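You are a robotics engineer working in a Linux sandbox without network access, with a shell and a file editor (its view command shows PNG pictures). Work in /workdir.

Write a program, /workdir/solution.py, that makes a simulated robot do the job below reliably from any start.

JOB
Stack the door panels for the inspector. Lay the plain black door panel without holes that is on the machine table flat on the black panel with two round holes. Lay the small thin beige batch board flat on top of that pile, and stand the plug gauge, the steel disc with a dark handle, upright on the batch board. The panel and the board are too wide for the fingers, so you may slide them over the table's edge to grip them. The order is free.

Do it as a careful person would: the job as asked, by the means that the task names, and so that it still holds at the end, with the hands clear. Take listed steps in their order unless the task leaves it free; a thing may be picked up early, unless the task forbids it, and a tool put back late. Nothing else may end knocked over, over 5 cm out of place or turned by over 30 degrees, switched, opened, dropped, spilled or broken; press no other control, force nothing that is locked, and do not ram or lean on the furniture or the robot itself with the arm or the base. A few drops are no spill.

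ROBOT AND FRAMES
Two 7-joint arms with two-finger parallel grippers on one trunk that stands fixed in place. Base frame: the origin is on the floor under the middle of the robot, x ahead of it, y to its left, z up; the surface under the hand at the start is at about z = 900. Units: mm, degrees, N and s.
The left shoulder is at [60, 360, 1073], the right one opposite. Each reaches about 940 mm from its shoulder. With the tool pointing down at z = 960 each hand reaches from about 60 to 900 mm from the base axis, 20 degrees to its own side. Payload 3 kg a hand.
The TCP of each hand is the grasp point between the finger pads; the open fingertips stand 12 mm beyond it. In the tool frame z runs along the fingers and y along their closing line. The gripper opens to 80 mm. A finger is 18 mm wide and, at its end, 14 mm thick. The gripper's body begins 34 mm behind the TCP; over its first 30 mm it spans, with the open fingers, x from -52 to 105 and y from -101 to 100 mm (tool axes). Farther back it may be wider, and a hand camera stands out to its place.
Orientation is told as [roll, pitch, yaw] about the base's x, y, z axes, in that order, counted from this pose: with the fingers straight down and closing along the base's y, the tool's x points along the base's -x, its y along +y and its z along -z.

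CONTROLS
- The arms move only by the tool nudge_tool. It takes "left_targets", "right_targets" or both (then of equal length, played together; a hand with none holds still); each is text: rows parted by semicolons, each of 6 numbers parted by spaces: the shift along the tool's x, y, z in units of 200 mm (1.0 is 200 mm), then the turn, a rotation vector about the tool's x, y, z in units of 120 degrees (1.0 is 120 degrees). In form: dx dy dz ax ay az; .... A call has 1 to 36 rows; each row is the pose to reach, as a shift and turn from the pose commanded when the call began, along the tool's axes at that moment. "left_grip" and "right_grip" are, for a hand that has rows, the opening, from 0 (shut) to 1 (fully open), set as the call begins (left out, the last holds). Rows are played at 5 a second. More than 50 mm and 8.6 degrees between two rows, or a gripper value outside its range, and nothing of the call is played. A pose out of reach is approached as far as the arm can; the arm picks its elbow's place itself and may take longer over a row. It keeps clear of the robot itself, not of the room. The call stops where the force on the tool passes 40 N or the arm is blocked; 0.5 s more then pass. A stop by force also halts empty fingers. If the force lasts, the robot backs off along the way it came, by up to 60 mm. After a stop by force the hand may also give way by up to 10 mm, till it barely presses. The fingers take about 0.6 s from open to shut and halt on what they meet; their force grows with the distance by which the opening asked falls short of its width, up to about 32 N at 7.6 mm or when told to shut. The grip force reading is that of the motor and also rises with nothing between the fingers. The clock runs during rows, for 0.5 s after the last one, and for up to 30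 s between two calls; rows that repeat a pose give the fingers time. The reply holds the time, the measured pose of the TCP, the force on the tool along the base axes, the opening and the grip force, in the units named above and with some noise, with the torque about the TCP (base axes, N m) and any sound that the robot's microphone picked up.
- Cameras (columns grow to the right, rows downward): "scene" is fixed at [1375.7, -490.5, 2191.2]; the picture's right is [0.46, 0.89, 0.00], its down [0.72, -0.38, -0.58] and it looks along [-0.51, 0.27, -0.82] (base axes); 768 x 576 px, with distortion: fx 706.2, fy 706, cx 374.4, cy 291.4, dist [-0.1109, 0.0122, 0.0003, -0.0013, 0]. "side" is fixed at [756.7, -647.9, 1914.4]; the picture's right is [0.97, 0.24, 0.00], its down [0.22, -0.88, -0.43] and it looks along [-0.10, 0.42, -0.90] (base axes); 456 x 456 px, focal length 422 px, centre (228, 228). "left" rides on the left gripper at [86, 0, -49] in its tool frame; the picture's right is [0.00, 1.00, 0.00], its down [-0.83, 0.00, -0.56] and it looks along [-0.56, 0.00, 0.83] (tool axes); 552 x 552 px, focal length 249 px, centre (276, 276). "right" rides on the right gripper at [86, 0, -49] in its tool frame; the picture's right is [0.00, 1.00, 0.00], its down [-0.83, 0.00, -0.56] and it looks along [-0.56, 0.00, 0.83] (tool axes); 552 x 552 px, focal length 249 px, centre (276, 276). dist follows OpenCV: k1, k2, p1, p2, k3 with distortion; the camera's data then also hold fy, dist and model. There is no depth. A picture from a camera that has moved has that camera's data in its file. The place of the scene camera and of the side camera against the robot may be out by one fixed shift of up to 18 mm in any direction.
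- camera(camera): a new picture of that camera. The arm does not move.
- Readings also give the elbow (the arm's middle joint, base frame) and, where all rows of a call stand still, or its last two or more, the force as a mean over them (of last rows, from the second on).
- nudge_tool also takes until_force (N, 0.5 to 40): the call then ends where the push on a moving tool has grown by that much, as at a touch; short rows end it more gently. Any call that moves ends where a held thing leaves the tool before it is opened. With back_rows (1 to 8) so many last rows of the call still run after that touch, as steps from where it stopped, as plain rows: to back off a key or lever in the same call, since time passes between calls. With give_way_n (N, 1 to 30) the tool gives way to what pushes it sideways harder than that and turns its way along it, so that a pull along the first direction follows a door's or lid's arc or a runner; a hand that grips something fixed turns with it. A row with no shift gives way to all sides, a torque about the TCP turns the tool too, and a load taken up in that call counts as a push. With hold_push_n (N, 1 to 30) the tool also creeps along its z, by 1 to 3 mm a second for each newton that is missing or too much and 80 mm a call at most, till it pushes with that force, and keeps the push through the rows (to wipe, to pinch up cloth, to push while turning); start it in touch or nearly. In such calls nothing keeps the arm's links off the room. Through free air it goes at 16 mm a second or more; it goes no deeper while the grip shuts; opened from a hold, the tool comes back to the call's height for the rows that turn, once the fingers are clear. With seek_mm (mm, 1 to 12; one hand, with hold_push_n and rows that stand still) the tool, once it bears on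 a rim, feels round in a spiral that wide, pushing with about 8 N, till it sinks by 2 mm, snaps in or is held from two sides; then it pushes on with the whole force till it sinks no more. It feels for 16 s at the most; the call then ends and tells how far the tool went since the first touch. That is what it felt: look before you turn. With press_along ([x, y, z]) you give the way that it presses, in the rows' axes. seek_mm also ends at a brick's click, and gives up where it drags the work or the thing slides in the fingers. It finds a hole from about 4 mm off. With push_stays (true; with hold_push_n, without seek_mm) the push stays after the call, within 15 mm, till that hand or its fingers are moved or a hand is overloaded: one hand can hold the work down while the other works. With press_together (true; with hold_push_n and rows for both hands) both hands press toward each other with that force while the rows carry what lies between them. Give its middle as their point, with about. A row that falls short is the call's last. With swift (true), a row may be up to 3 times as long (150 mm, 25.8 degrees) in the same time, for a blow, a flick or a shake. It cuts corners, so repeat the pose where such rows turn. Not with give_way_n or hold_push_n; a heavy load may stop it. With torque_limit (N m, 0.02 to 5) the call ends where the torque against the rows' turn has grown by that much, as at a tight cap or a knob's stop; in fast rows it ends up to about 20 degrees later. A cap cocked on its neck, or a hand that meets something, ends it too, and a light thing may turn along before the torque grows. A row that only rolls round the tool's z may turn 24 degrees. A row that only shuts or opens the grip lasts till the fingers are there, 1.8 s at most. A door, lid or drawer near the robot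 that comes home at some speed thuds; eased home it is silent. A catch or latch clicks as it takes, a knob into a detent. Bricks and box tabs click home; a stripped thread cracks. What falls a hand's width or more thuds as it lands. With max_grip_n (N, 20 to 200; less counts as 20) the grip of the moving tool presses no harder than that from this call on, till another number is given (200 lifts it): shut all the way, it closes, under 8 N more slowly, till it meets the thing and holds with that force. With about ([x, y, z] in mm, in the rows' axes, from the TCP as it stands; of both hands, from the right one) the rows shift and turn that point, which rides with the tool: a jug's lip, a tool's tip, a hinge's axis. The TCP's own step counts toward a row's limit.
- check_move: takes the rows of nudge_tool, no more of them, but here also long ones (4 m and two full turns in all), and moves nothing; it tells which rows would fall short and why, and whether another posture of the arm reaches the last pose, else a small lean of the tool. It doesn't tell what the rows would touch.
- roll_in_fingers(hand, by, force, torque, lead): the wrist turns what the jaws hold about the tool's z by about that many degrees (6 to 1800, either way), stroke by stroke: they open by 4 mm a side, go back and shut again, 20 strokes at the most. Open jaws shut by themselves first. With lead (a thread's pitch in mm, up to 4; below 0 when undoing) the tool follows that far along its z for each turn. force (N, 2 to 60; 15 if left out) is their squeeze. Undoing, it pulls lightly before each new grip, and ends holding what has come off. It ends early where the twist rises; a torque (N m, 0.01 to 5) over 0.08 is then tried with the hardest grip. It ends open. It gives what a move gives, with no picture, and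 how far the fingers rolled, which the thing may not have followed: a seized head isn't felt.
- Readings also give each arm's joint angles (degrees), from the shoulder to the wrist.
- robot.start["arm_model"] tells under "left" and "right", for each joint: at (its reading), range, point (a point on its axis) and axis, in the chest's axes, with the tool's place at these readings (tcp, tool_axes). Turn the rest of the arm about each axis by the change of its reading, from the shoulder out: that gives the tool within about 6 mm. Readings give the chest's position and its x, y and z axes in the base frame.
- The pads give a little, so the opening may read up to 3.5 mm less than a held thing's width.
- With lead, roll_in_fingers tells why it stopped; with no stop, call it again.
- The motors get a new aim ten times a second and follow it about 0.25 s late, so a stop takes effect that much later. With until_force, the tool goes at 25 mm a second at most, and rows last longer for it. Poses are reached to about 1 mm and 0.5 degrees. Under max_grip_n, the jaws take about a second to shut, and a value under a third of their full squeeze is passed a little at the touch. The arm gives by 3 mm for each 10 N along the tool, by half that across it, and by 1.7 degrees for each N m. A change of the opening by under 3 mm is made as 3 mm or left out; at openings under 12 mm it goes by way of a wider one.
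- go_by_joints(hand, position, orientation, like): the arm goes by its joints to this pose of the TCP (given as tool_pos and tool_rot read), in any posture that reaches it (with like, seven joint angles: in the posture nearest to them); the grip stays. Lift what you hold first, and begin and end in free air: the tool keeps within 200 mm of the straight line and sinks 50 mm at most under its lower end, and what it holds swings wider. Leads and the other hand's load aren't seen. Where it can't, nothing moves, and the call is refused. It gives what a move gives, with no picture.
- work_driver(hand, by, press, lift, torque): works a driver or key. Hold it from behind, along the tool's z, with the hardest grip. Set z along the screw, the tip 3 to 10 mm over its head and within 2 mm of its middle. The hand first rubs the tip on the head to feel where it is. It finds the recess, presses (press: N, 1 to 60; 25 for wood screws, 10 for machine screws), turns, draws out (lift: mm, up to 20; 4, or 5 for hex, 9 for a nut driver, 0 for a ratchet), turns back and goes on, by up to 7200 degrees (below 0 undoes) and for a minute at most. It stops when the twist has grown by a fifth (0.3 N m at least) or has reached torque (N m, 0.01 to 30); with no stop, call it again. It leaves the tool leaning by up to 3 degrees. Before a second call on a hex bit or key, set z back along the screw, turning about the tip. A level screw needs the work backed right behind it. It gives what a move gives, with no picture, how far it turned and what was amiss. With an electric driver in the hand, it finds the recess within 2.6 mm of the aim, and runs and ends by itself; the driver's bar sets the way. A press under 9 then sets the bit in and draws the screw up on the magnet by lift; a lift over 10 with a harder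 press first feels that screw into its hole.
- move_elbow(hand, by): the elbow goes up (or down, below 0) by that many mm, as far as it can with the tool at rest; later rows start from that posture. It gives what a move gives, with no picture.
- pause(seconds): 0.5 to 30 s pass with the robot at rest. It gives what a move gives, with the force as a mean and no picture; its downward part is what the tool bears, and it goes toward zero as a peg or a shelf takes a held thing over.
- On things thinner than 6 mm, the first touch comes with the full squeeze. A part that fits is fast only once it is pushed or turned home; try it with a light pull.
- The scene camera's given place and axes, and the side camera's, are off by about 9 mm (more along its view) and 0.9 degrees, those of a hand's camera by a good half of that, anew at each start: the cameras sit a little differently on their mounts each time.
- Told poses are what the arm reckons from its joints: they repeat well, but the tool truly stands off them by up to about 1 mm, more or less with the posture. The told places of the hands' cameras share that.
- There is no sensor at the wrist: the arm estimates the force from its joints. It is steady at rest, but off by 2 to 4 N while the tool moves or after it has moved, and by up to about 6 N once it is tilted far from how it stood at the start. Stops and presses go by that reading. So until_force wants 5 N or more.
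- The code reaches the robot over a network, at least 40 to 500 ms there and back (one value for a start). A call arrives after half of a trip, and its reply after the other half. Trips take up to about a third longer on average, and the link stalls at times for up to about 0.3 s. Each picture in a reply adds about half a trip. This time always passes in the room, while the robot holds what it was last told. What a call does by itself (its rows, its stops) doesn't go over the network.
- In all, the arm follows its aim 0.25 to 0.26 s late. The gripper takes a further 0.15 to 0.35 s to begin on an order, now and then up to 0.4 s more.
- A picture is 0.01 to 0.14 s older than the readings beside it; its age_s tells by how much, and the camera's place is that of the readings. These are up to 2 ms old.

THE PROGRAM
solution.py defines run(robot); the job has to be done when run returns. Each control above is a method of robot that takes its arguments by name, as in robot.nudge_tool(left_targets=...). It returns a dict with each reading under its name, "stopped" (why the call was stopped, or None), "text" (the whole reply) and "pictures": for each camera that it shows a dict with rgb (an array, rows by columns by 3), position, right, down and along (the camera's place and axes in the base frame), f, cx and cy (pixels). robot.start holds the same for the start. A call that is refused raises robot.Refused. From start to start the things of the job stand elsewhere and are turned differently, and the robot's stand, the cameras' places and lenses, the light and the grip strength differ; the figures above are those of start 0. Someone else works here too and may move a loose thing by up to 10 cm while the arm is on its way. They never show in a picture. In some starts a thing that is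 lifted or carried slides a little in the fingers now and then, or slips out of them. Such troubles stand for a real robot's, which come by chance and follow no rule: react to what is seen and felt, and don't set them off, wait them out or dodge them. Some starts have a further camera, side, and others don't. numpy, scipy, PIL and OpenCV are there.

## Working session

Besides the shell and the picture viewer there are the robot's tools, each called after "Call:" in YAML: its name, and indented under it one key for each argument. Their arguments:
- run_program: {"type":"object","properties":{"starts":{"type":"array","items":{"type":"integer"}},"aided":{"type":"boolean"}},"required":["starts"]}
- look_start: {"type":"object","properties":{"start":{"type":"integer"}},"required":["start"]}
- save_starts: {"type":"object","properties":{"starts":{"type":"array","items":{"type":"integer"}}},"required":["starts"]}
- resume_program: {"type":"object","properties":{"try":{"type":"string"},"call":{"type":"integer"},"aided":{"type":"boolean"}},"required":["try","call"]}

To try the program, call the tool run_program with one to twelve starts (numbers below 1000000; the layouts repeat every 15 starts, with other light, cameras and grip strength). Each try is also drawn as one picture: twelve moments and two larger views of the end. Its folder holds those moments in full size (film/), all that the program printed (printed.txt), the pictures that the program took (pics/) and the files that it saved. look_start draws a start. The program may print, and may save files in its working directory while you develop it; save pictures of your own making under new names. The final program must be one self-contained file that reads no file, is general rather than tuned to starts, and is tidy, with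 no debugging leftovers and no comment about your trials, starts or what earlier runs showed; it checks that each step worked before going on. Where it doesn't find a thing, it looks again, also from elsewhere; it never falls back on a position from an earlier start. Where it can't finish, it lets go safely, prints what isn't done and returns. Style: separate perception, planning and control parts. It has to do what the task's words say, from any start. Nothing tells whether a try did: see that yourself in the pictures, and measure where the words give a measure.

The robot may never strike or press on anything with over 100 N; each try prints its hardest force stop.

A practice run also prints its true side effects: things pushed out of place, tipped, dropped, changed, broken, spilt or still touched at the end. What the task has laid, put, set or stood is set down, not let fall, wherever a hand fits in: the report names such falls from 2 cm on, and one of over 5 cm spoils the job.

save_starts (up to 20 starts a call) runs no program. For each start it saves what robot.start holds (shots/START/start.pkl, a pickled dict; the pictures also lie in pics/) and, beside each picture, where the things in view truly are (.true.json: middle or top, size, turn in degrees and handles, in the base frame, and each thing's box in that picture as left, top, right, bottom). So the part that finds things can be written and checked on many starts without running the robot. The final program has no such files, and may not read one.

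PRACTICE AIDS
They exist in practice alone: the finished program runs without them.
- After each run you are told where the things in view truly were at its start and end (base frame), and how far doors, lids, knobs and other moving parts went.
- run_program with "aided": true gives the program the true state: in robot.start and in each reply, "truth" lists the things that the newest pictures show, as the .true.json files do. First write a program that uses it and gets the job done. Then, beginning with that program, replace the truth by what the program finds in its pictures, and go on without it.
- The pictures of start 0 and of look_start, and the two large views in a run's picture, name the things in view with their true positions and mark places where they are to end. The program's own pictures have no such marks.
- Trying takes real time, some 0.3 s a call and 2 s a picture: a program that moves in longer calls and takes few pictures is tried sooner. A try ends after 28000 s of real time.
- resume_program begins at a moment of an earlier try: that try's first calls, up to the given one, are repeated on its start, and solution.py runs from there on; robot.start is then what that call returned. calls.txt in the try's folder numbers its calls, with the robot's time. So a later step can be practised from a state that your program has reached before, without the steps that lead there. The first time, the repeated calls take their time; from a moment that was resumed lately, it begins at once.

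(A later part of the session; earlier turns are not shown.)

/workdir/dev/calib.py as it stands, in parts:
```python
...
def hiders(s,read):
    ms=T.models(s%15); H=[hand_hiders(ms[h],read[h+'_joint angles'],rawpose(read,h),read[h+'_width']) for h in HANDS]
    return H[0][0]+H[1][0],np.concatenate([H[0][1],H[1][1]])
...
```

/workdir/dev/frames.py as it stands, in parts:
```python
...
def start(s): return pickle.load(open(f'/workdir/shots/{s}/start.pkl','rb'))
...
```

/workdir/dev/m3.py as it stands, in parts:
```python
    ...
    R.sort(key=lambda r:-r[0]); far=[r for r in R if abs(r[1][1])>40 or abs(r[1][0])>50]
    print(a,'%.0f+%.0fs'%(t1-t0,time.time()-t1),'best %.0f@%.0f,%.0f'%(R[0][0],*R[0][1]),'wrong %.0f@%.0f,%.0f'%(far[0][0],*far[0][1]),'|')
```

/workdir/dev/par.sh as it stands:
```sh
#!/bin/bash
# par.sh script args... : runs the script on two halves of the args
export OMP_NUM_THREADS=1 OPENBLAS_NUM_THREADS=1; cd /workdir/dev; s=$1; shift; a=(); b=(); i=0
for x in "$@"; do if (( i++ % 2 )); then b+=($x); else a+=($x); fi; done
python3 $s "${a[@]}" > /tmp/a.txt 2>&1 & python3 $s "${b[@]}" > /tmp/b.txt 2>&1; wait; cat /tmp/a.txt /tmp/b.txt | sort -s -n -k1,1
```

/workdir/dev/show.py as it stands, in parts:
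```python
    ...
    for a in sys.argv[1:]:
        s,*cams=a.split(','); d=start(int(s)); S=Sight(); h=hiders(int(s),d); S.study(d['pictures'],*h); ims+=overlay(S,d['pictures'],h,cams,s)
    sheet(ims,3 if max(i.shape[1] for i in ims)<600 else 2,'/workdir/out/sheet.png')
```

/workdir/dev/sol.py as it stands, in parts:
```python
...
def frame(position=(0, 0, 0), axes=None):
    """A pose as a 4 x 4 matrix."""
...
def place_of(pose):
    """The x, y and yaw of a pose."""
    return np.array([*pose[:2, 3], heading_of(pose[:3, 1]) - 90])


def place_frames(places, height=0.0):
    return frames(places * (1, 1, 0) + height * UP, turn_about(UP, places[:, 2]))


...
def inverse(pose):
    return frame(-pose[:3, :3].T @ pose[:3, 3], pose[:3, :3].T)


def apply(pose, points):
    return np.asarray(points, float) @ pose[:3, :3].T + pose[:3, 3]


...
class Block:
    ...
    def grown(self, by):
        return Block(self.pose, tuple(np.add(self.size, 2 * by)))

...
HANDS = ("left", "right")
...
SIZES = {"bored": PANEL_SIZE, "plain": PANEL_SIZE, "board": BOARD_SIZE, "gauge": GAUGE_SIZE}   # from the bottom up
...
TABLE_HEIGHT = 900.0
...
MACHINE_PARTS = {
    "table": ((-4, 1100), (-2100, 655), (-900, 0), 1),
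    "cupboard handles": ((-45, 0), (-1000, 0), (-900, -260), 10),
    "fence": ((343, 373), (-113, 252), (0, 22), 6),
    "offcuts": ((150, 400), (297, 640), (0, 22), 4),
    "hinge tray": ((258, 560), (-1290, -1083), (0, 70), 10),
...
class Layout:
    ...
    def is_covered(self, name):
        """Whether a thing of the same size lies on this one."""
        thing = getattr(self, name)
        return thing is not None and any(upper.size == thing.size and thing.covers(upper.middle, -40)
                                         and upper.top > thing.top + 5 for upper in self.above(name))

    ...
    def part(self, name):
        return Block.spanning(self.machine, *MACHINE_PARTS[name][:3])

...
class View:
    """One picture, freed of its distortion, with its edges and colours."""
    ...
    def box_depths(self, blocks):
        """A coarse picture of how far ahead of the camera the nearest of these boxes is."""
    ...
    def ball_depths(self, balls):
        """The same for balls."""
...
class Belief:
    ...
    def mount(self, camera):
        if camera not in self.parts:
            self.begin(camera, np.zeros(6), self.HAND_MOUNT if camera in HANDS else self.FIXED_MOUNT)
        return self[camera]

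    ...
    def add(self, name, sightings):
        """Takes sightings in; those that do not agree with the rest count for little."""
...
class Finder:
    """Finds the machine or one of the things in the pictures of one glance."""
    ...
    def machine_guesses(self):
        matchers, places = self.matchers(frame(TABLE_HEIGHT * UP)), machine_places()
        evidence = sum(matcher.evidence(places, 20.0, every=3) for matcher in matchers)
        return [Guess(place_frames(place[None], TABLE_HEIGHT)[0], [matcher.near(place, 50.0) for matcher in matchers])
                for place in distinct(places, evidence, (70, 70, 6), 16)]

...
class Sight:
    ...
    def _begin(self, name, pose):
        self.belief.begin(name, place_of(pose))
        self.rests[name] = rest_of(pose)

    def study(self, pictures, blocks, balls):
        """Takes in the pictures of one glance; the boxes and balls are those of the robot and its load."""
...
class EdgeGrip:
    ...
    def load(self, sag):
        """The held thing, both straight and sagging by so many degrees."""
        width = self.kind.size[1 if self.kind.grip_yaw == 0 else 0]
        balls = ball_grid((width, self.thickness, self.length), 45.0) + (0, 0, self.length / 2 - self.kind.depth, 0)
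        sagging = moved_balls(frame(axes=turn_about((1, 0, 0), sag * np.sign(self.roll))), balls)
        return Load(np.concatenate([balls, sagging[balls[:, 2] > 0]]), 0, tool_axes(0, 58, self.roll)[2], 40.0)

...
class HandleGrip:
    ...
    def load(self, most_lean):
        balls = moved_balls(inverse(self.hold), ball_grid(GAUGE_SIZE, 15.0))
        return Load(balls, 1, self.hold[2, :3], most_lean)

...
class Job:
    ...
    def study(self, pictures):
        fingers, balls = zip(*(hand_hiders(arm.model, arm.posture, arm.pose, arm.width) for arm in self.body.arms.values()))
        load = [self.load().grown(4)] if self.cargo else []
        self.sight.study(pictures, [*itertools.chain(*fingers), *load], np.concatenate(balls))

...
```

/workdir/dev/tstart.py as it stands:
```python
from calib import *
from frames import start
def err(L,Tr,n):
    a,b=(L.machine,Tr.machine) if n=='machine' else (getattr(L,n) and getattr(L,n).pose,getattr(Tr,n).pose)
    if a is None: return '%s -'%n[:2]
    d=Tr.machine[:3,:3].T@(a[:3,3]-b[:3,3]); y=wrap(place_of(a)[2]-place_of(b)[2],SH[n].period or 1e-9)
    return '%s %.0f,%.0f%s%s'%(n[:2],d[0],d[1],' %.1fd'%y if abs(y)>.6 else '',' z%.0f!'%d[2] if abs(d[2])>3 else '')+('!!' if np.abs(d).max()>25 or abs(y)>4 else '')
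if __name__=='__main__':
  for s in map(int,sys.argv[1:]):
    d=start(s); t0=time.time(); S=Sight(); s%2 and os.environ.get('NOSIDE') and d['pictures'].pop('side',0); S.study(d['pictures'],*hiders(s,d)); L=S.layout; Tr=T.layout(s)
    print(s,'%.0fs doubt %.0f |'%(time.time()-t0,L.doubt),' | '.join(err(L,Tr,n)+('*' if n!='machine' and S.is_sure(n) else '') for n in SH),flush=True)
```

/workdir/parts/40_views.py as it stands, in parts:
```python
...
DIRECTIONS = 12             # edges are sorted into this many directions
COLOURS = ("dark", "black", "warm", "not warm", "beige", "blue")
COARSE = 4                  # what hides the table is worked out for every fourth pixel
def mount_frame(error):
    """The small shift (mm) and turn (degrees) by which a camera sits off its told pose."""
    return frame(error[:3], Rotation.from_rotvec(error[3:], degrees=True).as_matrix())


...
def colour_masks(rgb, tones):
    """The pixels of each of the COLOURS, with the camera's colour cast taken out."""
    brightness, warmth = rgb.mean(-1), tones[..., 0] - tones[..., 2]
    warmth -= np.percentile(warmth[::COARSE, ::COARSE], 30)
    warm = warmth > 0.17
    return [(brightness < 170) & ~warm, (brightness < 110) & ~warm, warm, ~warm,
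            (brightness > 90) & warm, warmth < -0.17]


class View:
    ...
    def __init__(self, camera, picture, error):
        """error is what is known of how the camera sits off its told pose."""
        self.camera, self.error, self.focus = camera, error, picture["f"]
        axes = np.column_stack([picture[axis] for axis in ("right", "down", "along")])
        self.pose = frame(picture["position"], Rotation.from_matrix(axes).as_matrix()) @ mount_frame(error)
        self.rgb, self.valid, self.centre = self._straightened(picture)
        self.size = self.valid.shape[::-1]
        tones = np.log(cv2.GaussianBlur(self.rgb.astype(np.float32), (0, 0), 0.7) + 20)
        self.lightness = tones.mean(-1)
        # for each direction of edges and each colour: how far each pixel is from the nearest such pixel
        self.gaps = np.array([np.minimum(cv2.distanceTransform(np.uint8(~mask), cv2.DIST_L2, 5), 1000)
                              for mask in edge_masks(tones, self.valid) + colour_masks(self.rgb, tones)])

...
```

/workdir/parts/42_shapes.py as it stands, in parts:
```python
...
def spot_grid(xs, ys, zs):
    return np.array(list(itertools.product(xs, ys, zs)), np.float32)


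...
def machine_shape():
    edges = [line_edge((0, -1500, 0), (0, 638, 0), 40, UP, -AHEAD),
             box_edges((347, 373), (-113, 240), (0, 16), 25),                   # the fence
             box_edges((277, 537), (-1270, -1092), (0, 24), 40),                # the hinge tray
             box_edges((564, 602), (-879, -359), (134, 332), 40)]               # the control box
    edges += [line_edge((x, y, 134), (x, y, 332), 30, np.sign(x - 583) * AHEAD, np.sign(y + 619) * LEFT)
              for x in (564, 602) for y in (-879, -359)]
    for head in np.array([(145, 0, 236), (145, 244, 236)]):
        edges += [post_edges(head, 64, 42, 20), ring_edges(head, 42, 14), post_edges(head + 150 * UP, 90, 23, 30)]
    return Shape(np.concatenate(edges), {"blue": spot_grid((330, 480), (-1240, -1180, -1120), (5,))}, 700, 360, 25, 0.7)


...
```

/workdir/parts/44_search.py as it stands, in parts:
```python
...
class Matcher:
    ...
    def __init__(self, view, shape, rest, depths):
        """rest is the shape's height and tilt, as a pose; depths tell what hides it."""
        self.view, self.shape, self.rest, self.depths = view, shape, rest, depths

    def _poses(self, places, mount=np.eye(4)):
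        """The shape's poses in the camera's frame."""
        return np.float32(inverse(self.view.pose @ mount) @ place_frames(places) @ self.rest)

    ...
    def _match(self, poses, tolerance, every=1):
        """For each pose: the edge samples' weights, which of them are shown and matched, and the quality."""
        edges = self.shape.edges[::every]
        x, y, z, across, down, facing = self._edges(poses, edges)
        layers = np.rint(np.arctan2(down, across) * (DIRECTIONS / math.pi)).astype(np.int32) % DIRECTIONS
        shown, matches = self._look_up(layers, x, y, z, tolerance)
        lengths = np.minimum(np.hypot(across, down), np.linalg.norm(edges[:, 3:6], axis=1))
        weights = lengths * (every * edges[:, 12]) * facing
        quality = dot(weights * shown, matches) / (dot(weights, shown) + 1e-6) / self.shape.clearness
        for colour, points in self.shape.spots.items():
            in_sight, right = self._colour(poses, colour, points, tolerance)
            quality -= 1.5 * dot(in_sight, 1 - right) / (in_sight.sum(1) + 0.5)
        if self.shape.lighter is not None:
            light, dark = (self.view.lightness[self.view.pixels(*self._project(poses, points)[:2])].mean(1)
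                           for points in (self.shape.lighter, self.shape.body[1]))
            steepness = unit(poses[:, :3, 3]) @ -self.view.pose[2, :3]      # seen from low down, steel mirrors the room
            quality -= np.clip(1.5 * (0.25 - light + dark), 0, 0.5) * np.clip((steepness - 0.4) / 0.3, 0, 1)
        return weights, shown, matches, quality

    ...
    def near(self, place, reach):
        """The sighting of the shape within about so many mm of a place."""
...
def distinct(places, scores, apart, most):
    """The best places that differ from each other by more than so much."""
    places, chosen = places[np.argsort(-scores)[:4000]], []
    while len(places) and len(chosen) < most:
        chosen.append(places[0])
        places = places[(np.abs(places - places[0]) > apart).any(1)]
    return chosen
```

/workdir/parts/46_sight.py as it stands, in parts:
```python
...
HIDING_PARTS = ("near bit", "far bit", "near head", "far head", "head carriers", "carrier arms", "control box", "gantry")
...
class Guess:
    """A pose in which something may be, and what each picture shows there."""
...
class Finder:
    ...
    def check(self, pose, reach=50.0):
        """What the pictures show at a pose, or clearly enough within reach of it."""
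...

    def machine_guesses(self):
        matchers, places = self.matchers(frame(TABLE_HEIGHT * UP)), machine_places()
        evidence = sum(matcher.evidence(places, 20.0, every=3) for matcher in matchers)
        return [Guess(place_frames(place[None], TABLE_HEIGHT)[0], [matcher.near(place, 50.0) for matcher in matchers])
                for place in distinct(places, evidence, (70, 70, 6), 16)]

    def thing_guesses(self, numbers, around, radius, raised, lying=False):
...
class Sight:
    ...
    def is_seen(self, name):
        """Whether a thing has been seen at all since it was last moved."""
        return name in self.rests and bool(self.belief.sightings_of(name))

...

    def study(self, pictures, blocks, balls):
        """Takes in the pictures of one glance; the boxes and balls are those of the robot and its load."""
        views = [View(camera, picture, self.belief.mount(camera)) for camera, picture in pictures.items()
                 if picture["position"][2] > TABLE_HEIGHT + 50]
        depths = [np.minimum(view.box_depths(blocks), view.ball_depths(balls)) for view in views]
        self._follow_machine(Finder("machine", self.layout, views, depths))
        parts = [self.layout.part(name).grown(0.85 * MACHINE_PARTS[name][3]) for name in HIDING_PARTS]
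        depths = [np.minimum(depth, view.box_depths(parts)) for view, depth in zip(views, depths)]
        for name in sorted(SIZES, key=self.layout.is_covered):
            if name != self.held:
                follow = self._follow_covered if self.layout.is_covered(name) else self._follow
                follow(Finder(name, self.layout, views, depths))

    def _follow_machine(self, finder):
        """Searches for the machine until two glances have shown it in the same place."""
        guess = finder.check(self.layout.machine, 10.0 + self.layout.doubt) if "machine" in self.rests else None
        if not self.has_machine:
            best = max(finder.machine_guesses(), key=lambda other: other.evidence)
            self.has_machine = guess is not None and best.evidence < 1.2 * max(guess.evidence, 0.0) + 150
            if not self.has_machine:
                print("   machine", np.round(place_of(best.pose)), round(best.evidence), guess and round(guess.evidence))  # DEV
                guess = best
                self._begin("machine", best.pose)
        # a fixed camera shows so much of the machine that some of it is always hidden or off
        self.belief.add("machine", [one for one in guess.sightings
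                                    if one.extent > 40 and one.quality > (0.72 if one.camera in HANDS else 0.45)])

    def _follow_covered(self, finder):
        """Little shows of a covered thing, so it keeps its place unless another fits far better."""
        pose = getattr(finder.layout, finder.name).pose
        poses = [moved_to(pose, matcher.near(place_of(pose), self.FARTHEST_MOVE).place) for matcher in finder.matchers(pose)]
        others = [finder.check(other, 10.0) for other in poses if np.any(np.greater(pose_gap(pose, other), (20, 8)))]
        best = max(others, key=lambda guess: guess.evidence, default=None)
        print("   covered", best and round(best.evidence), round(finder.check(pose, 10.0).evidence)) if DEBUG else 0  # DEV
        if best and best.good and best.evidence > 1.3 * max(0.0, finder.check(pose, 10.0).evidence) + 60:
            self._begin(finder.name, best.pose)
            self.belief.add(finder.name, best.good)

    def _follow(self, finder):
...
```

View /workdir/out/sheet.png

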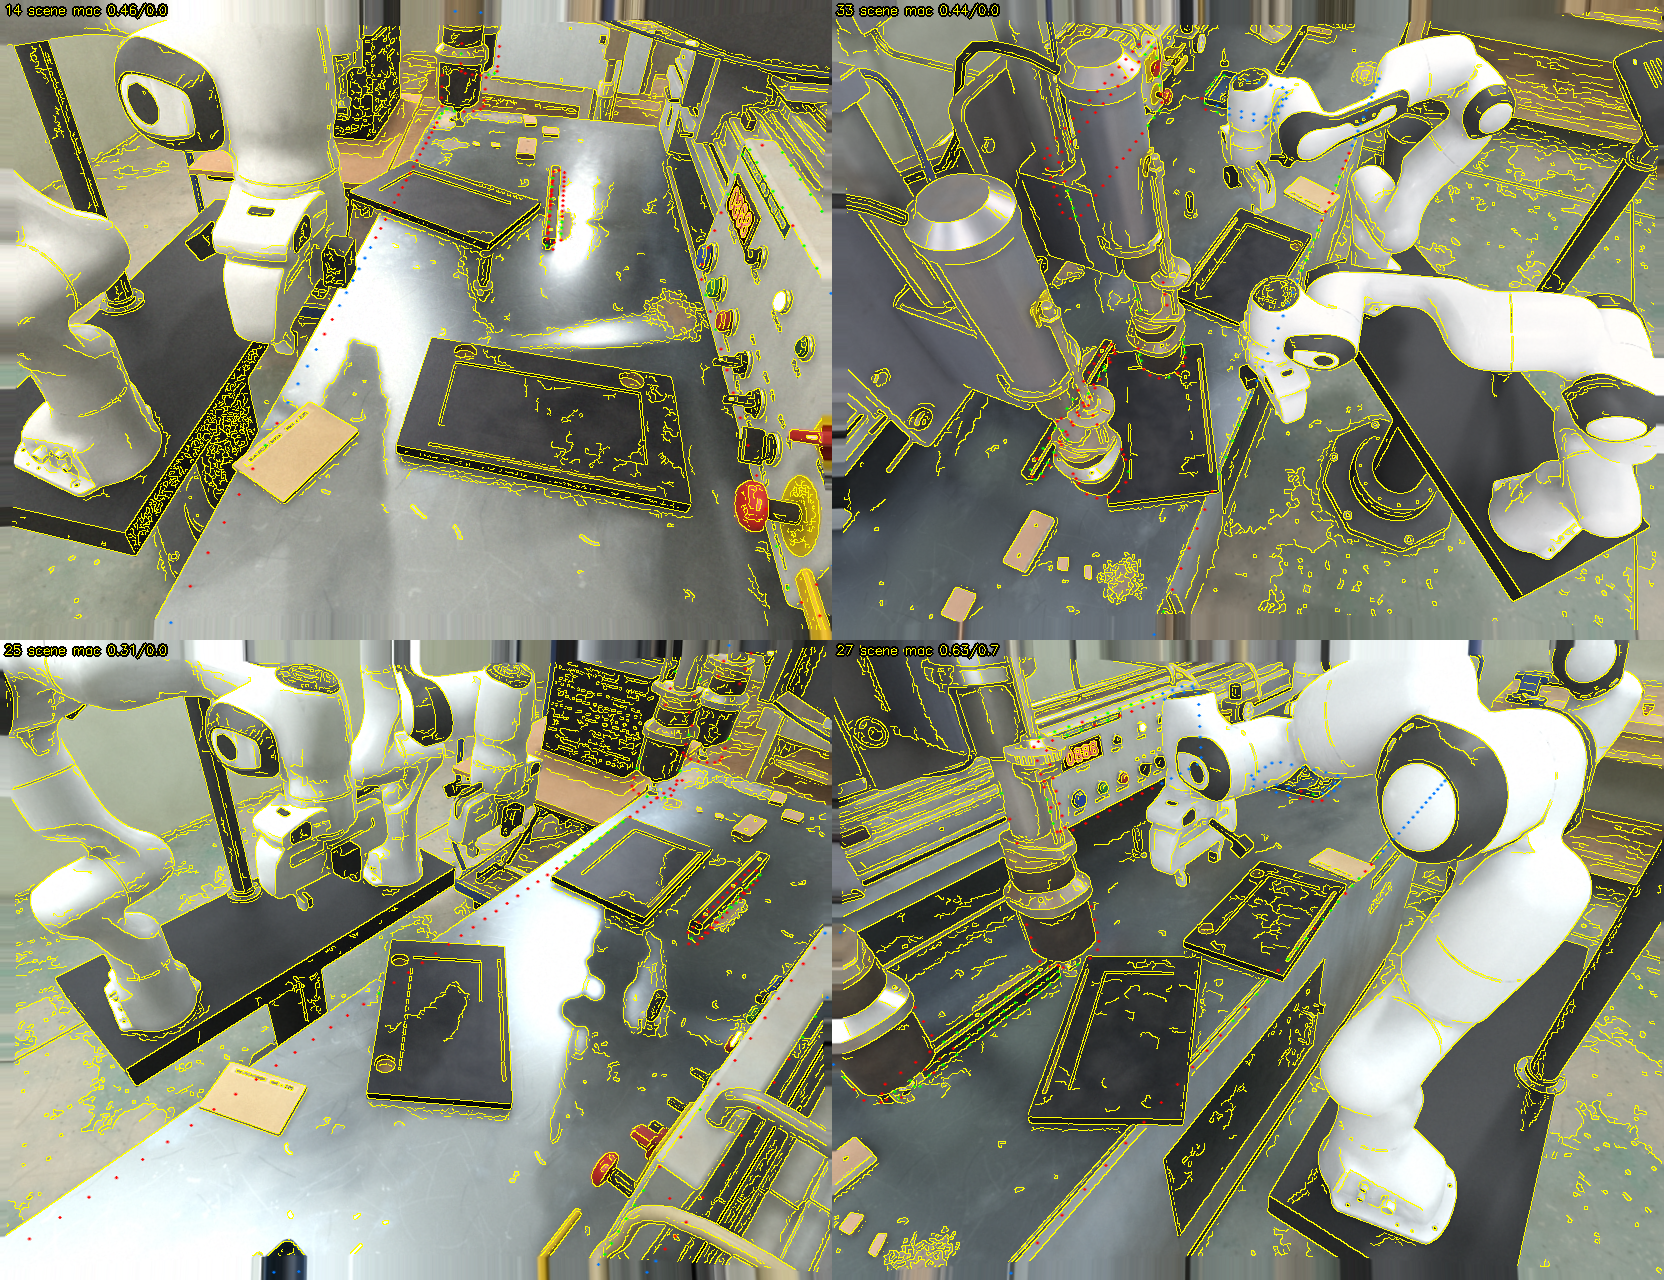

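```bash
cd /workdir/dev && cat > m5.py <<'EOF'
from show import *
if os.environ.get("NB"): SHAPES["machine"]=replace(SHAPES["machine"],spots={})
class S2(Sight):
    def _follow_machine(s,finder):
        g=max(finder.machine_guesses(),key=lambda g:g.evidence); s._begin('machine',g.pose); s.belief.add('machine',[x for x in g.sightings if x.camera in HANDS and x.quality>.72 and x.extent>40])
    @property
    def layout(s): return replace(super().layout,doubt=0.)
for a in sys.argv[1:]:
    d=start(int(a)); d['pictures'].pop('side',0); S=S2(); h=hiders(int(a),d); S.study(d['pictures'],*h)
    V=[View(c,p,S.belief.mount(c)) for c,p in d['pictures'].items()]; D=[np.minimum(v.box_depths(h[0]),v.ball_depths(h[1])) for v in V]
    G=sorted(Finder('machine',S.layout,V,D).machine_guesses(),key=lambda g:-g.evidence); M=T.layout(int(a)).machine
    def f(g):
        p=[x for x in g.sightings if x.camera=='scene'][0].place; return apply(inverse(M),[*p[:2],900])[:2]
    far=[g for g in G if abs(f(g)[1])>40 or abs(f(g)[0])>50]
    print(a,' '.join('%.0f@%.0f,%.0f'%(g.evidence,*f(g)) for g in (G[0],far[0])),'|')
EOF
NB=1 ./par.sh m5.py $(seq 0 34) | paste - - - | cut -c1-150
```

```text
0 2397@7,2 2063@7,49 |	1 1702@-1,4 1478@-8,-51 |	2 1430@1,-4 1139@1,-50 |
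3 1226@2,-3 870@1,83 |	4 1560@-17,1 1078@-14,-71 |	5 2542@2,-6 1844@1,-41 |
6 2592@4,3 2228@7,-54 |	7 1549@-10,-3 982@-10,-113 |	8 687@-4,-1 135@-5,220 |
9 1817@-2,-4 1453@-2,-58 |	10 2546@24,11 2096@22,-61 |	11 2688@-4,4 1428@-4,-161 |
12 2170@5,7 1775@6,50 |	13 1903@4,-0 1478@4,-81 |	14 1942@-2,-10 1472@-2,110 |
15 2420@-7,-7 2087@-7,52 |	16 2415@1,5 1873@1,57 |	17 2011@6,-2 1640@8,-69 |
18 2384@5,4 1678@6,74 |	19 1841@1,-2 1365@1,-41 |	20 2650@4,4 1859@2,-174 |
21 2308@-2,-7 1888@-2,88 |	22 1912@-9,-0 1529@-8,-81 |	23 1786@1,-9 1356@-1,-132 |
24 2081@7,-2 1923@7,-65 |	25 2179@8,6 1547@4,-101 |	26 1885@-3,4 1369@-3,-43 |
27 1534@-3,5 694@-2,-240 |	28 2263@4,7 1752@0,-89 |	29 2902@-6,-1 2262@-5,-111 |
30 1964@-1,3 1436@-1,45 |	31 2294@1,-6 1685@1,-84 |	32 1880@10,-1 1432@12,-51 |
33 1135@-1,3 770@-2,-120 |	34 1666@-8,-11 999@-11,151 |	
```

```bash
cd /workdir && python3 - <<'EOF'
p='/workdir/parts/40_views.py'; s=open(p).read()
s=s.replace('"beige", "blue")','"beige")').replace('''    return [(brightness < 170) & ~warm, (brightness < 110) & ~warm, warm, ~warm,
            (brightness > 90) & warm, warmth < -0.17]''','''    return [(brightness < 170) & ~warm, (brightness < 110) & ~warm, warm, ~warm, (brightness > 90) & warm]''')
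s=s.replace('''        """error is what is known of how the camera sits off its told pose."""
        self.camera, self.error, self.focus = camera, error, picture["f"]
        axes = np.column_stack([picture[axis] for axis in ("right", "down", "along")])
        self.pose = frame(picture["position"], Rotation.from_matrix(axes).as_matrix()) @ mount_frame(error)
''','''        """error is what is known of how the camera sits off its told pose."""
        self.camera, self.error, self.focus = camera, error, picture["f"]
        axes = np.column_stack([picture[axis] for axis in ("right", "down", "along")])
        self.told_pose = frame(picture["position"], Rotation.from_matrix(axes).as_matrix())
''')
s=s.replace('''    @property
    def eye(self):
        return self.pose[:3, 3]
''','''    @property
    def pose(self):
        return self.told_pose @ mount_frame(self.error)
''')
open(p,'w').write(s)
p='/workdir/parts/42_shapes.py'; s=open(p).read()
s=s.replace('''{"blue": spot_grid((330, 480), (-1240, -1180, -1120), (5,))}''','{}')
open(p,'w').write(s)
p='/workdir/parts/44_search.py'; s=open(p).read()
s=s.replace('''        self.view, self.shape, self.rest, self.depths = view, shape, rest, depths
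''','''        self.view, self.shape, self.rest, self.depths = view, shape, rest, depths
        self.camera = view.pose
''').replace("inverse(self.view.pose @ mount)","inverse(self.camera @ mount)").replace("-self.view.pose[2, :3]","-self.camera[2, :3]")
open(p,'w').write(s)
p='/workdir/parts/46_sight.py'; s=open(p).read()
a=s.index('    def study(self'); b=s.index('    def _follow_covered(self')
s=s[:a]+'''    def study(self, pictures, blocks, balls):
        """Takes in the pictures of one glance; the boxes and balls are those of the robot and its load.

        The things come before the machine: where several cameras show them, they tell how these sit.
        """
        views = [View(camera, picture, self.belief.mount(camera)) for camera, picture in pictures.items()
                 if picture["position"][2] > TABLE_HEIGHT + 50]
        robot = [np.minimum(view.box_depths(blocks), view.ball_depths(balls)) for view in views]
        if "machine" not in self.rests:
            self._begin("machine", self._finder("machine", views, robot).machine_guess().pose)
        parts = [self.layout.part(name).grown(0.85 * MACHINE_PARTS[name][3]) for name in HIDING_PARTS]
        depths = [np.minimum(depth, view.box_depths(parts)) for view, depth in zip(views, robot)]
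        for name in sorted(SIZES, key=self.layout.is_covered):
            if name != self.held:
                follow = self._follow_covered if self.layout.is_covered(name) else self._follow
                follow(self._finder(name, views, depths))
        self._follow_machine(self._finder("machine", views, robot))

    def _finder(self, name, views, depths):
        for view in views:
            view.error = self.belief.mount(view.camera)
        return Finder(name, self.layout, views, depths)

    def _follow_machine(self, finder):
        """Searches for the machine until two glances have shown it in the same place."""
        guess = finder.check(self.layout.machine, 10.0 + self.layout.doubt) if self.is_seen("machine") else None
        if not self.has_machine:
            best = finder.machine_guess()
            self.has_machine = guess is not None and best.evidence < 1.1 * max(guess.evidence, 0.0) + 50
            if not self.has_machine:
                print("   machine", np.round(place_of(best.pose)), round(best.evidence), guess and round(guess.evidence))  # DEV
                guess = best
                self._begin("machine", best.pose)
        # a fixed camera shows so much of the machine that some of it is always hidden or off
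        self.belief.add("machine", [one for one in guess.sightings
                                    if one.extent > 40 and one.quality > (0.72 if one.camera in HANDS else 0.45)])

'''+s[b:]
s=s.replace('''    def machine_guesses(self):''','''    def machine_guess(self):''')
s=s.replace('''        return [Guess(place_frames(place[None], TABLE_HEIGHT)[0], [matcher.near(place, 50.0) for matcher in matchers])
                for place in distinct(places, evidence, (70, 70, 6), 16)]
''','''        return max((Guess(place_frames(place[None], TABLE_HEIGHT)[0], [matcher.near(place, 50.0) for matcher in matchers])
                    for place in distinct(places, evidence, (70, 70, 6), 16)), key=lambda guess: guess.evidence)
''')
open(p,'w').write(s)
EOF
grep -n "\.eye\b" parts/*.py | grep -v np.eye; python3 build.py lib; cd dev; NOSIDE=1 ./par.sh tstart.py $(seq 0 34) | grep -v '  machine' | sed 's/ | /|/g; s/doubt//' | cut -c1-100
```

```text
0 11s  3|ma 0,-0|bo 3,0*|pl 1,1*|bo 4,1 0.6d*|ga 2,1
1 9s  6|ma -3,1|bo -5,-2*|pl -2,5 -1.4d|bo -2,10|ga -3,1*
2 13s  3|ma -0,-2|bo 1,0*|pl -1,2 0.6d|bo -3,-4|ga 1,1
3 8s  9|ma -1,-2|bo -0,-1*|pl -|bo -3,-2|ga 1,-0*
4 11s  6|ma -7,-3 0.9d|bo -0,2 0.8d*|pl -7,2 1.3d|bo 2,2|ga -1,6
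5 8s  3|ma 2,-7|bo 3,-7*|pl 0,-7*|bo 2,-8*|ga 0,-7
6 11s  2|ma 6,1|bo 4,-0*|pl 4,3*|bo 3,-4 0.7d*|ga 5,1
7 8s  10|ma -6,-1|bo -3,1*|pl -4,6|bo -2,3|ga -2,5
8 12s  6|ma -13,0|bo -12,2|pl -13,-3 1.1d|bo -10,2|ga -13,2*
9 9s  2|ma -1,-3|bo -2,1*|pl -3,0|bo 1,1*|ga -0,1
10 13s  3|ma -0,7|bo -0,3*|pl -6,7|bo 0,4*|ga 1,5*
11 9s  3|ma -7,-2|bo -10,-2*|pl -10,1|bo -10,-3*|ga -9,0*
12 13s  4|ma 7,4|bo 4,4|pl 7,4|bo 4,3*|ga -
13 9s  3|ma 1,27!!|bo 1,-1*|pl 0,-3*|bo -0,2 -0.6d*|ga -
14 12s  2|ma -5,-6|bo -1,-1 0.7d*|pl -4,-2*|bo -1,-2*|ga -4,-2*
15 10s  8|ma -4,-4|bo -5,-5*|pl -6,-4|bo -4,-8 -0.7d|ga -1,-7
16 12s  3|ma 1,-2|bo 5,3*|pl 0,-0*|bo 7,5|ga 3,2*
17 9s  4|ma 3,-4|bo 3,-3|pl 3,-4 0.6d*|bo 1,-4*|ga 5,-2
18 12s  3|ma 3,3|bo 4,2*|pl 6,4*|bo 3,2|ga 4,2*
19 10s  6|ma -1,2|bo 1,3*|pl -1,2*|bo 3,3|ga 0,4
20 12s  3|ma -0,2|bo 1,1*|pl 2,1*|bo -0,1*|ga 2,2
21 10s  4|ma -4,-0|bo 1,1*|pl 2,-3|bo 3,5 0.8d*|ga -2,1
22 12s  8|ma -16,-2 0.9d|bo -7,3*|pl -17,1 1.4d|bo -5,3|ga -10,4*
23 9s  4|ma -5,0|bo 2,-0*|pl -3,3 0.7d*|bo 2,-0|ga -2,1*
24 12s  3|ma 2,-1|bo 1,-4*|pl 5,-4 -0.7d*|bo -0,-2 -0.7d*|ga -2,-6
25 9s  5|ma -0,-4|bo -2,2*|pl 2,-8 -1.4d|bo -2,3*|ga -1,2*
26 12s  2|ma -4,4|bo -4,2*|pl -5,5 -0.7d|bo -5,3 0.7d*|ga -5,3*
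27 9s  5|ma -7,7|bo 2,5|pl -2,6|bo 3,5*|ga -16,27!!
28 11s  2|ma 0,3|bo 2,4*|pl 1,4*|bo 2,5*|ga 1,4
29 9s  2|ma -0,-2|bo -0,3*|pl -1,-6|bo 0,3*|ga -0,-1*
30 10s  4|ma -5,-2|bo 2,1*|pl -|bo 3,4|ga -0,3
31 9s  2|ma -1,-5|bo 3,-4 0.6d*|pl -0,-3*|bo 7,-5|ga 1,-4*
32 12s  2|ma 8,0|bo 2,-2*|pl 6,-0|bo -2,-2*|ga 3,-6
33 8s  2|ma 3,2|bo 3,0*|pl 3,1*|bo -1,-2|ga 4,-1*
34 11s  4|ma -9,-8|bo -8,-1*|pl -7,-3*|bo -8,-2 -0.6d|ga -9,-4
```

```bash
cd /workdir && ls && wc -l parts/*.py && cat build.py && cat dev/logged.py dev/notes.sh && ls runs | tail -8
```

```text
build.py
dev
out
parts
pics
runs
shots
solution.py
start0
    14 parts/00_head.py
   197 parts/10_geometry.py
   182 parts/20_robot_model.py
   106 parts/30_workplace.py
   100 parts/40_views.py
   112 parts/42_shapes.py
   169 parts/44_search.py
    75 parts/45_belief.py
   231 parts/46_sight.py
   184 parts/50_space.py
   245 parts/52_motion.py
   516 parts/54_skills.py
    50 parts/56_looks.py
   182 parts/70_control.py
   114 parts/72_handling.py
   319 parts/80_job.py
  2796 total
import glob,sys
def source(upto='99'):
    return '\n\n'.join(open(f).read().rstrip('\n')+'\n' for f in sorted(glob.glob('/workdir/parts/*.py')) if f.split('/')[-1][:2]<=upto)
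if __name__=='__main__':
    s=source(); open('/workdir/dev/sol.py','w').write(s)
    if 'lib' not in sys.argv: open('/workdir/solution.py','w').write(s)
import sys; sys.path.insert(0,'/workdir/dev')
from harness import *
def run(robot): run_with(robot,LoggedSight)
#!/bin/bash
# compact view of a run's notes
for d in "$@"; do echo "== $d"; grep -vE "^(STEP look_at|layout|  touched|  slid|landed|lowered|eased|lifted|held|stood|   held|   true (board|gauge|plain).*tilt [1-9])" $d/notes.txt | cut -c1-170; done
025_start13
025_start3
025_start5
025_start6
025_start8
025_start9
026_start0
026_start13
```

```bash
cd /workdir && cat parts/80_job.py
```

```text
# ======================================================================================
# The job
# ======================================================================================

TITLES = {"bored": "the bored panel", "plain": "the plain panel", "board": "the batch board", "gauge": "the plug gauge"}
MOST_MISFIT = {"plain": (14.0, 5.0), "board": (45.0, 90.0)}     # mm and degrees off the middle of the support


def is_level(thing):
    return thing.pose[2, 2] > 0.999


def is_stacked(layout, name):
    """Whether a thing lies flat or stands upright on what it belongs on."""
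    thing, support = getattr(layout, name), getattr(layout, SUPPORTS[name])
    return (thing is not None and support is not None and is_level(thing)
            and abs(thing.middle[2] - thing.size[2] / 2 - support.top) < PANEL_RECESS + 1
            and support.covers(thing.middle, GAUGE_SIZE[0] / 2 if name == "gauge" else 0))


def is_askew(layout, name):
    """Whether a stacked flat thing is too far off the middle of its support, and still free to be slid."""
    thing, support = getattr(layout, name), getattr(layout, SUPPORTS[name])
    misfit = np.linalg.norm((thing.middle - support.middle)[:2]), abs(wrap(thing.yaw - support.yaw, 180))
    return (np.any(np.greater(misfit, MOST_MISFIT[name]))
            and not any(upper.top > thing.top and upper.gap_to(thing) < 0 for upper in layout.above(name)))


class Job:
    """Looks at the table and does what is left to do, step by step."""

    MOST_STEPS = 70
    MOST_SQUARINGS = 4

    def __init__(self, body, sight):
        self.body, self.sight = body, sight
        self.random = np.random.default_rng(0)
        self.resting = {}               # hand: the posture in which it has been put out of the way
        self.searches = {name: Search() for name in SIZES}
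        self.squarings = 0
        self.failures = 0               # of late
        self.cargo = None               # while a thing is carried: its planner and its transfer

    @property
    def layout(self):
        return self.sight.layout

    def run(self):
        self.study(self.body.robot.start["pictures"])
        for step in itertools.islice(iter(self.next_step, None), self.MOST_STEPS):
            self.attempt(step)
        for _ in range(3):
            if self.cargo:
                self.attempt(self.put_back)
            if not self.cargo and not self.is_retired():
                self.attempt(self.retire)
        self.report()

    def next_step(self):
        """What is to be done next; None if all is done, or nothing more can be."""
        layout = self.layout
        if self.cargo:
            return self.deliver if self.sight.is_seen(SUPPORTS[self.cargo[0].name]) and self.failures < 3 else self.put_back
        if any(arm.strength is None for arm in self.body.arms.values()):
            return self.prepare
        for name in SIZES:
            if not self.is_known(name):
                return None if self.searches[name].is_exhausted else partial(self.look_for, name)
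        for name in FLAT_KINDS:
            if not is_stacked(layout, name):
                return partial(self.fetch if is_level(getattr(layout, name)) else self.pull_down, name)
            if is_askew(layout, name) and self.squarings < self.MOST_SQUARINGS:
                return partial(self.square, name)
        if not is_stacked(layout, "gauge"):
            return partial(self.fetch, "gauge")
        return None if self.is_retired() else self.retire

    def attempt(self, step):
        print("STEP", getattr(step, "func", step).__name__, getattr(step, "args", ""), self.body.readings["time_s"])  # DEV
        try:
            step()
            self.failures *= 0.7
        except Setback as setback:
            self.failures += 1
            print(f"Setback: {setback}.")
            self.note_loss()
            self.glance()

    def note_loss(self):
        """If the carried thing is gone from the hand, opens that and expects the thing below it."""
        if self.cargo and not self.carrier.is_holding:
            name, middle = self.cargo[0].name, self.load().middle
            self.cargo, carrier = None, self.carrier
            if self.sight.held:
                self.expect(name, self.layout.resting_pose(name, middle * (1, 1, 0)))
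            carrier.let_go(FULL_OPENING)

    def report(self):
        undone = [f"{TITLES[name]} is not seen on {TITLES[support]}" for name, support in SUPPORTS.items()
                  if not (is_stacked(self.layout, name) and self.is_known(name))]
        if not self.is_retired():
            undone.append("the hands are not clear")
        print(f"Not done: {'; '.join(undone)}." if undone else "Done: the pile is stacked and the hands are clear.")

    # Getting about ---------------------------------------------------------------------

    def space(self, hand, other_posture=None):
        other = self.body.other(hand)
        return Space(hand, self.body.arms[hand].model, self.layout,
                     robot_balls(other.model, other.posture if other_posture is None else other_posture))

    def spaces(self):
        """The room of each arm while the other one rests."""
        return {hand: self.space(hand, self.resting[self.body.other(hand).hand]) for hand in HANDS}

    def is_resting(self, hand):
        return hand in self.resting and np.abs(self.body.arms[hand].posture - self.resting[hand]).max() <= 3

    def is_retired(self):
        return all(self.is_resting(hand) for hand in HANDS)

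    def rest(self, hand):
        if not self.is_resting(hand):
            space = self.space(hand)
            self.go_to(space, rest_fits(space))
            self.resting[hand] = self.body.arms[hand].posture

    def retire(self):
        """Folds both arms away and looks at the free table."""
        for hand in self.random.permutation(HANDS).tolist() if self.failures else HANDS:
            self.rest(hand)
        self.glance()

    def prepare(self):
        self.retire()
        for arm in self.body.arms.values():
            arm.try_grip()
        print("strength", [arm.strength for arm in self.body.arms.values()])  # DEV

    def go_to(self, space, fits):
        """Takes the arm to the beginning of one of the fits, and gives that."""
        arm = self.body.arms[space.hand]
        found = plan_approach(space, arm.posture, fits, self.random)
        if not found:
            raise Setback(f"no free way is found for the {arm.hand} arm")
        arm.travel(space, found[0])
        return found[1]

    def approach(self, fits):
        """Clears the other arm away and takes the hand to where one of its fits begins; gives that."""
        arm = self.body.arms[min(fits, key=lambda fit: fit.cost).hand]
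        self.rest(self.body.other(arm.hand).hand)
        fit = self.go_to(self.space(arm.hand), [fit for fit in fits if fit.hand == arm.hand])
        if arm.opening != fit.course.opening:
            arm.set_opening(fit.course.opening)
        return fit

    def make_ready(self, space, fit):
        """Makes sure that the arm can go through the course from the posture that it has come into."""
        arm = self.body.arms[fit.hand]
        if course_clearance(space, arm.posture, fit.course.steps) < min(fit.clearance, 12) - 5:
            arm.hop(fit.postures[0])
            if course_clearance(space, arm.posture, fit.course.steps) < -8:
                raise Setback(f"the {arm.hand} arm has not come into the planned posture")

    # Looking ---------------------------------------------------------------------------

    def study(self, pictures):
        fingers, balls = zip(*(hand_hiders(arm.model, arm.posture, arm.pose, arm.width) for arm in self.body.arms.values()))
        load = [self.load().grown(4)] if self.cargo else []
        self.sight.study(pictures, [*itertools.chain(*fingers), *load], np.concatenate(balls))

    def glance(self, *hands):
        """Studies new pictures from the fixed cameras and those of these hands."""
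        pictures = {}
        for camera in self.body.robot.start["pictures"]:
            if camera in hands or camera not in HANDS:
                pictures |= self.body.call("camera", camera=camera)["pictures"]
        self.study(pictures)

    def expect(self, name, pose):
        self.sight.expect(name, pose)
        self.searches[name] = Search()

    def is_known(self, name):
        """Whether a thing has been seen well, or as well as further looks are likely to show it."""
        return self.sight.is_sure(name) or (
            self.sight.is_seen(name) and self.searches[name].has_dwelt_on(getattr(self.layout, name)))

    def look_for(self, name):
        search = self.searches[name]
        target = search.next_target(self.layout, name)
        fits = [fit for space in self.spaces().values() for fit in look_fits(space, target, search.eyes)]
        if not fits:
            raise Setback(f"no place is found from which to look for {TITLES[name]}")
        hand = min(fits, key=lambda fit: fit.cost + self.whim()
                   + joint_distance(self.body.arms[fit.hand].posture, fit.postures[0]) / 60).hand
        self.approach([fit for fit in fits if fit.hand == hand])
        self.glance(hand)
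        search.eyes.append(apply(self.body.arms[hand].pose, HAND_CAMERA[:3, 3]))
        if self.sight.is_sure(name):
            self.searches[name] = Search()

    def confirm(self, fit, name, planned):
        """Looks whether a thing is still about where it was planned for; gives the course shifted to match."""
        self.glance(fit.hand)
        thing, axis = getattr(self.layout, name), 2 if name == "gauge" else 0
        if not self.sight.is_seen(name) or np.linalg.norm(thing.middle - planned.middle) > 8 or (
                abs(thing.pose[:3, axis] @ planned.pose[:3, axis]) < math.cos(math.radians(4))):
            raise Setback(f"{TITLES[name]} is not where it was taken to be")
        return fit.course.shifted((thing.middle - planned.middle) * (1, 1, 0))

    # Sliding ---------------------------------------------------------------------------

    def whim(self):
        """A random cost that makes the next try differ from those that have just failed."""
        return self.random.uniform(0, 40 * min(self.failures, 4))

    def slide(self, planner, goal):
        """Slides a flat thing to a place, or as far toward it as one stroke goes."""
        name, spaces, way = planner.name, self.spaces(), planner.way(goal)
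        ways = ([] if way is None else [way]) + planner.sidesteps(goal)
        strokes = ([fit for space in spaces.values() for fit in planner.strokes(space, way)] for way in ways)
        fits = next(filter(None, strokes), None)
        if not fits:
            raise Setback(f"no way is found to slide {TITLES[name]}")
        whims = {manner: 2 * self.whim() for manner in (PINCH, PRESS, LEAN)}
        fit = self.approach([replace(fit, course=replace(fit.course, cost=fit.course.cost + self.whim()
                                                         + whims[fit.course.manner])) for fit in fits])
        self.make_ready(self.space(fit.hand).without(name), fit)
        course = self.confirm(fit, name, planner.thing)
        print("  stroke", fit.hand, fit.course.manner.touches.__name__, len(fit.postures) - 2, "steps; goal", np.round(goal, 1), "cl", round(fit.clearance), "from thing", np.round(apply(inverse(planner.thing.pose), fit.course.legs["touch"][0][:3, 3])))  # DEV
        before = getattr(self.layout, name).pose
        self.expect(name, before)
        self.expect(name, slide_with(self.body.arms[fit.hand], course) @ before)

    def square(self, name):
        """Slides a stacked thing to the middle of its support."""
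        self.squarings += 1
        goal = place_of(getattr(self.layout, SUPPORTS[name]).pose)
        self.slide(Slide(self.layout, name, SUPPORTS[name]), goal)

    def pull_down(self, name):
        """Slides a flat thing off the edge that it leans on."""
        pose = getattr(self.layout, name).pose
        self.slide(Slide(self.layout, name), place_of(pose) + 80 * unit(pose[:3, 2] * (1, 1, 0)))

    # Carrying --------------------------------------------------------------------------

    @property
    def carrier(self):
        return self.body.arms[self.cargo[1].pick.hand]

    def loaded_space(self):
        planner, transfer = self.cargo
        return planner.in_spaces(self.spaces()).loaded(transfer.pick.hand, transfer.grip)

    def load(self):
        """A box round the carried thing."""
        middles, radii = np.split(self.loaded_space().load.balls, [3], axis=1)
        return Block.spanning(self.carrier.pose, *zip((middles - radii).min(0), (middles + radii).max(0)))

    def transfer_planner(self, name):
        if name == "gauge":
            return GaugeTransfer(self.spaces(), self.random)
        strength = min(arm.strength for arm in self.body.arms.values())
        sag = float(np.clip(3.2 * (22.5 - strength), 3, 26)) if name == "plain" else 4.0
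        return FlatTransfer(self.spaces(), name, sag, self.random)

    def fetch(self, name):
        """Carries a thing to its support if a hand can take it where it lies, else slides it toward the table's edge."""
        planner = self.transfer_planner(name)
        transfer = planner.plan()
        if transfer:
            return self.carry(planner, transfer)
        if name in FLAT_KINDS:
            slide = Slide(self.layout, name)
            transfer = planner.plan([(place, cost + self.whim()) for place, cost in planner.edge_places(slide)])
            if transfer:
                return self.slide(slide, transfer.pick.course.place)
        raise Setback(f"no way is found to move {TITLES[name]}")

    def carry(self, planner, transfer):
        name, pick, arm = planner.name, transfer.pick, self.body.arms[transfer.pick.hand]
        print("  transfer", arm.hand, {k: v for k, v in vars(transfer.grip).items() if k != "kind"}, round(transfer.pick.clearance), round(transfer.put.clearance), transfer.put.course.cost)  # DEV
        self.approach([pick])
        self.make_ready(self.space(arm.hand).without(name), pick)
        course = self.confirm(pick, name, planner.thing)
        self.expect(name, getattr(self.layout, name).pose)
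        self.cargo = planner, transfer
        pick_up(arm, course, transfer.grip.thickness)
        self.expect(name, None)
        arm.travel(self.loaded_space(), transfer.way)
        self.put(planner, transfer.put)

    def deliver(self):
        """Plans anew how to take the carried thing to its support."""
        earlier, transfer = self.cargo
        planner = earlier.in_spaces(self.spaces())
        self.put(planner, self.go_to(self.loaded_space(), planner.puts(transfer.pick.hand, transfer.grip)))

    def put(self, planner, fit):
        self.make_ready(self.space(fit.hand), fit)
        course = self.confirm(fit, SUPPORTS[planner.name], planner.support)
        (stand_down if planner.name == "gauge" else lay_down)(self.carrier, course)
        self.cargo = None
        self.expect(planner.name, course.outcome)

    def put_back(self):
        """Sets the carried thing down where it was taken up."""
        planner, transfer = self.cargo
        self.go_to(self.loaded_space(), [replace(transfer.pick, postures=transfer.pick.postures[::-1])])
        undo_pick(self.carrier, transfer.pick.course)
        self.cargo = None
        self.expect(planner.name, planner.thing.pose)


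def run(robot):
    Job(Body(robot), Sight()).run()
```

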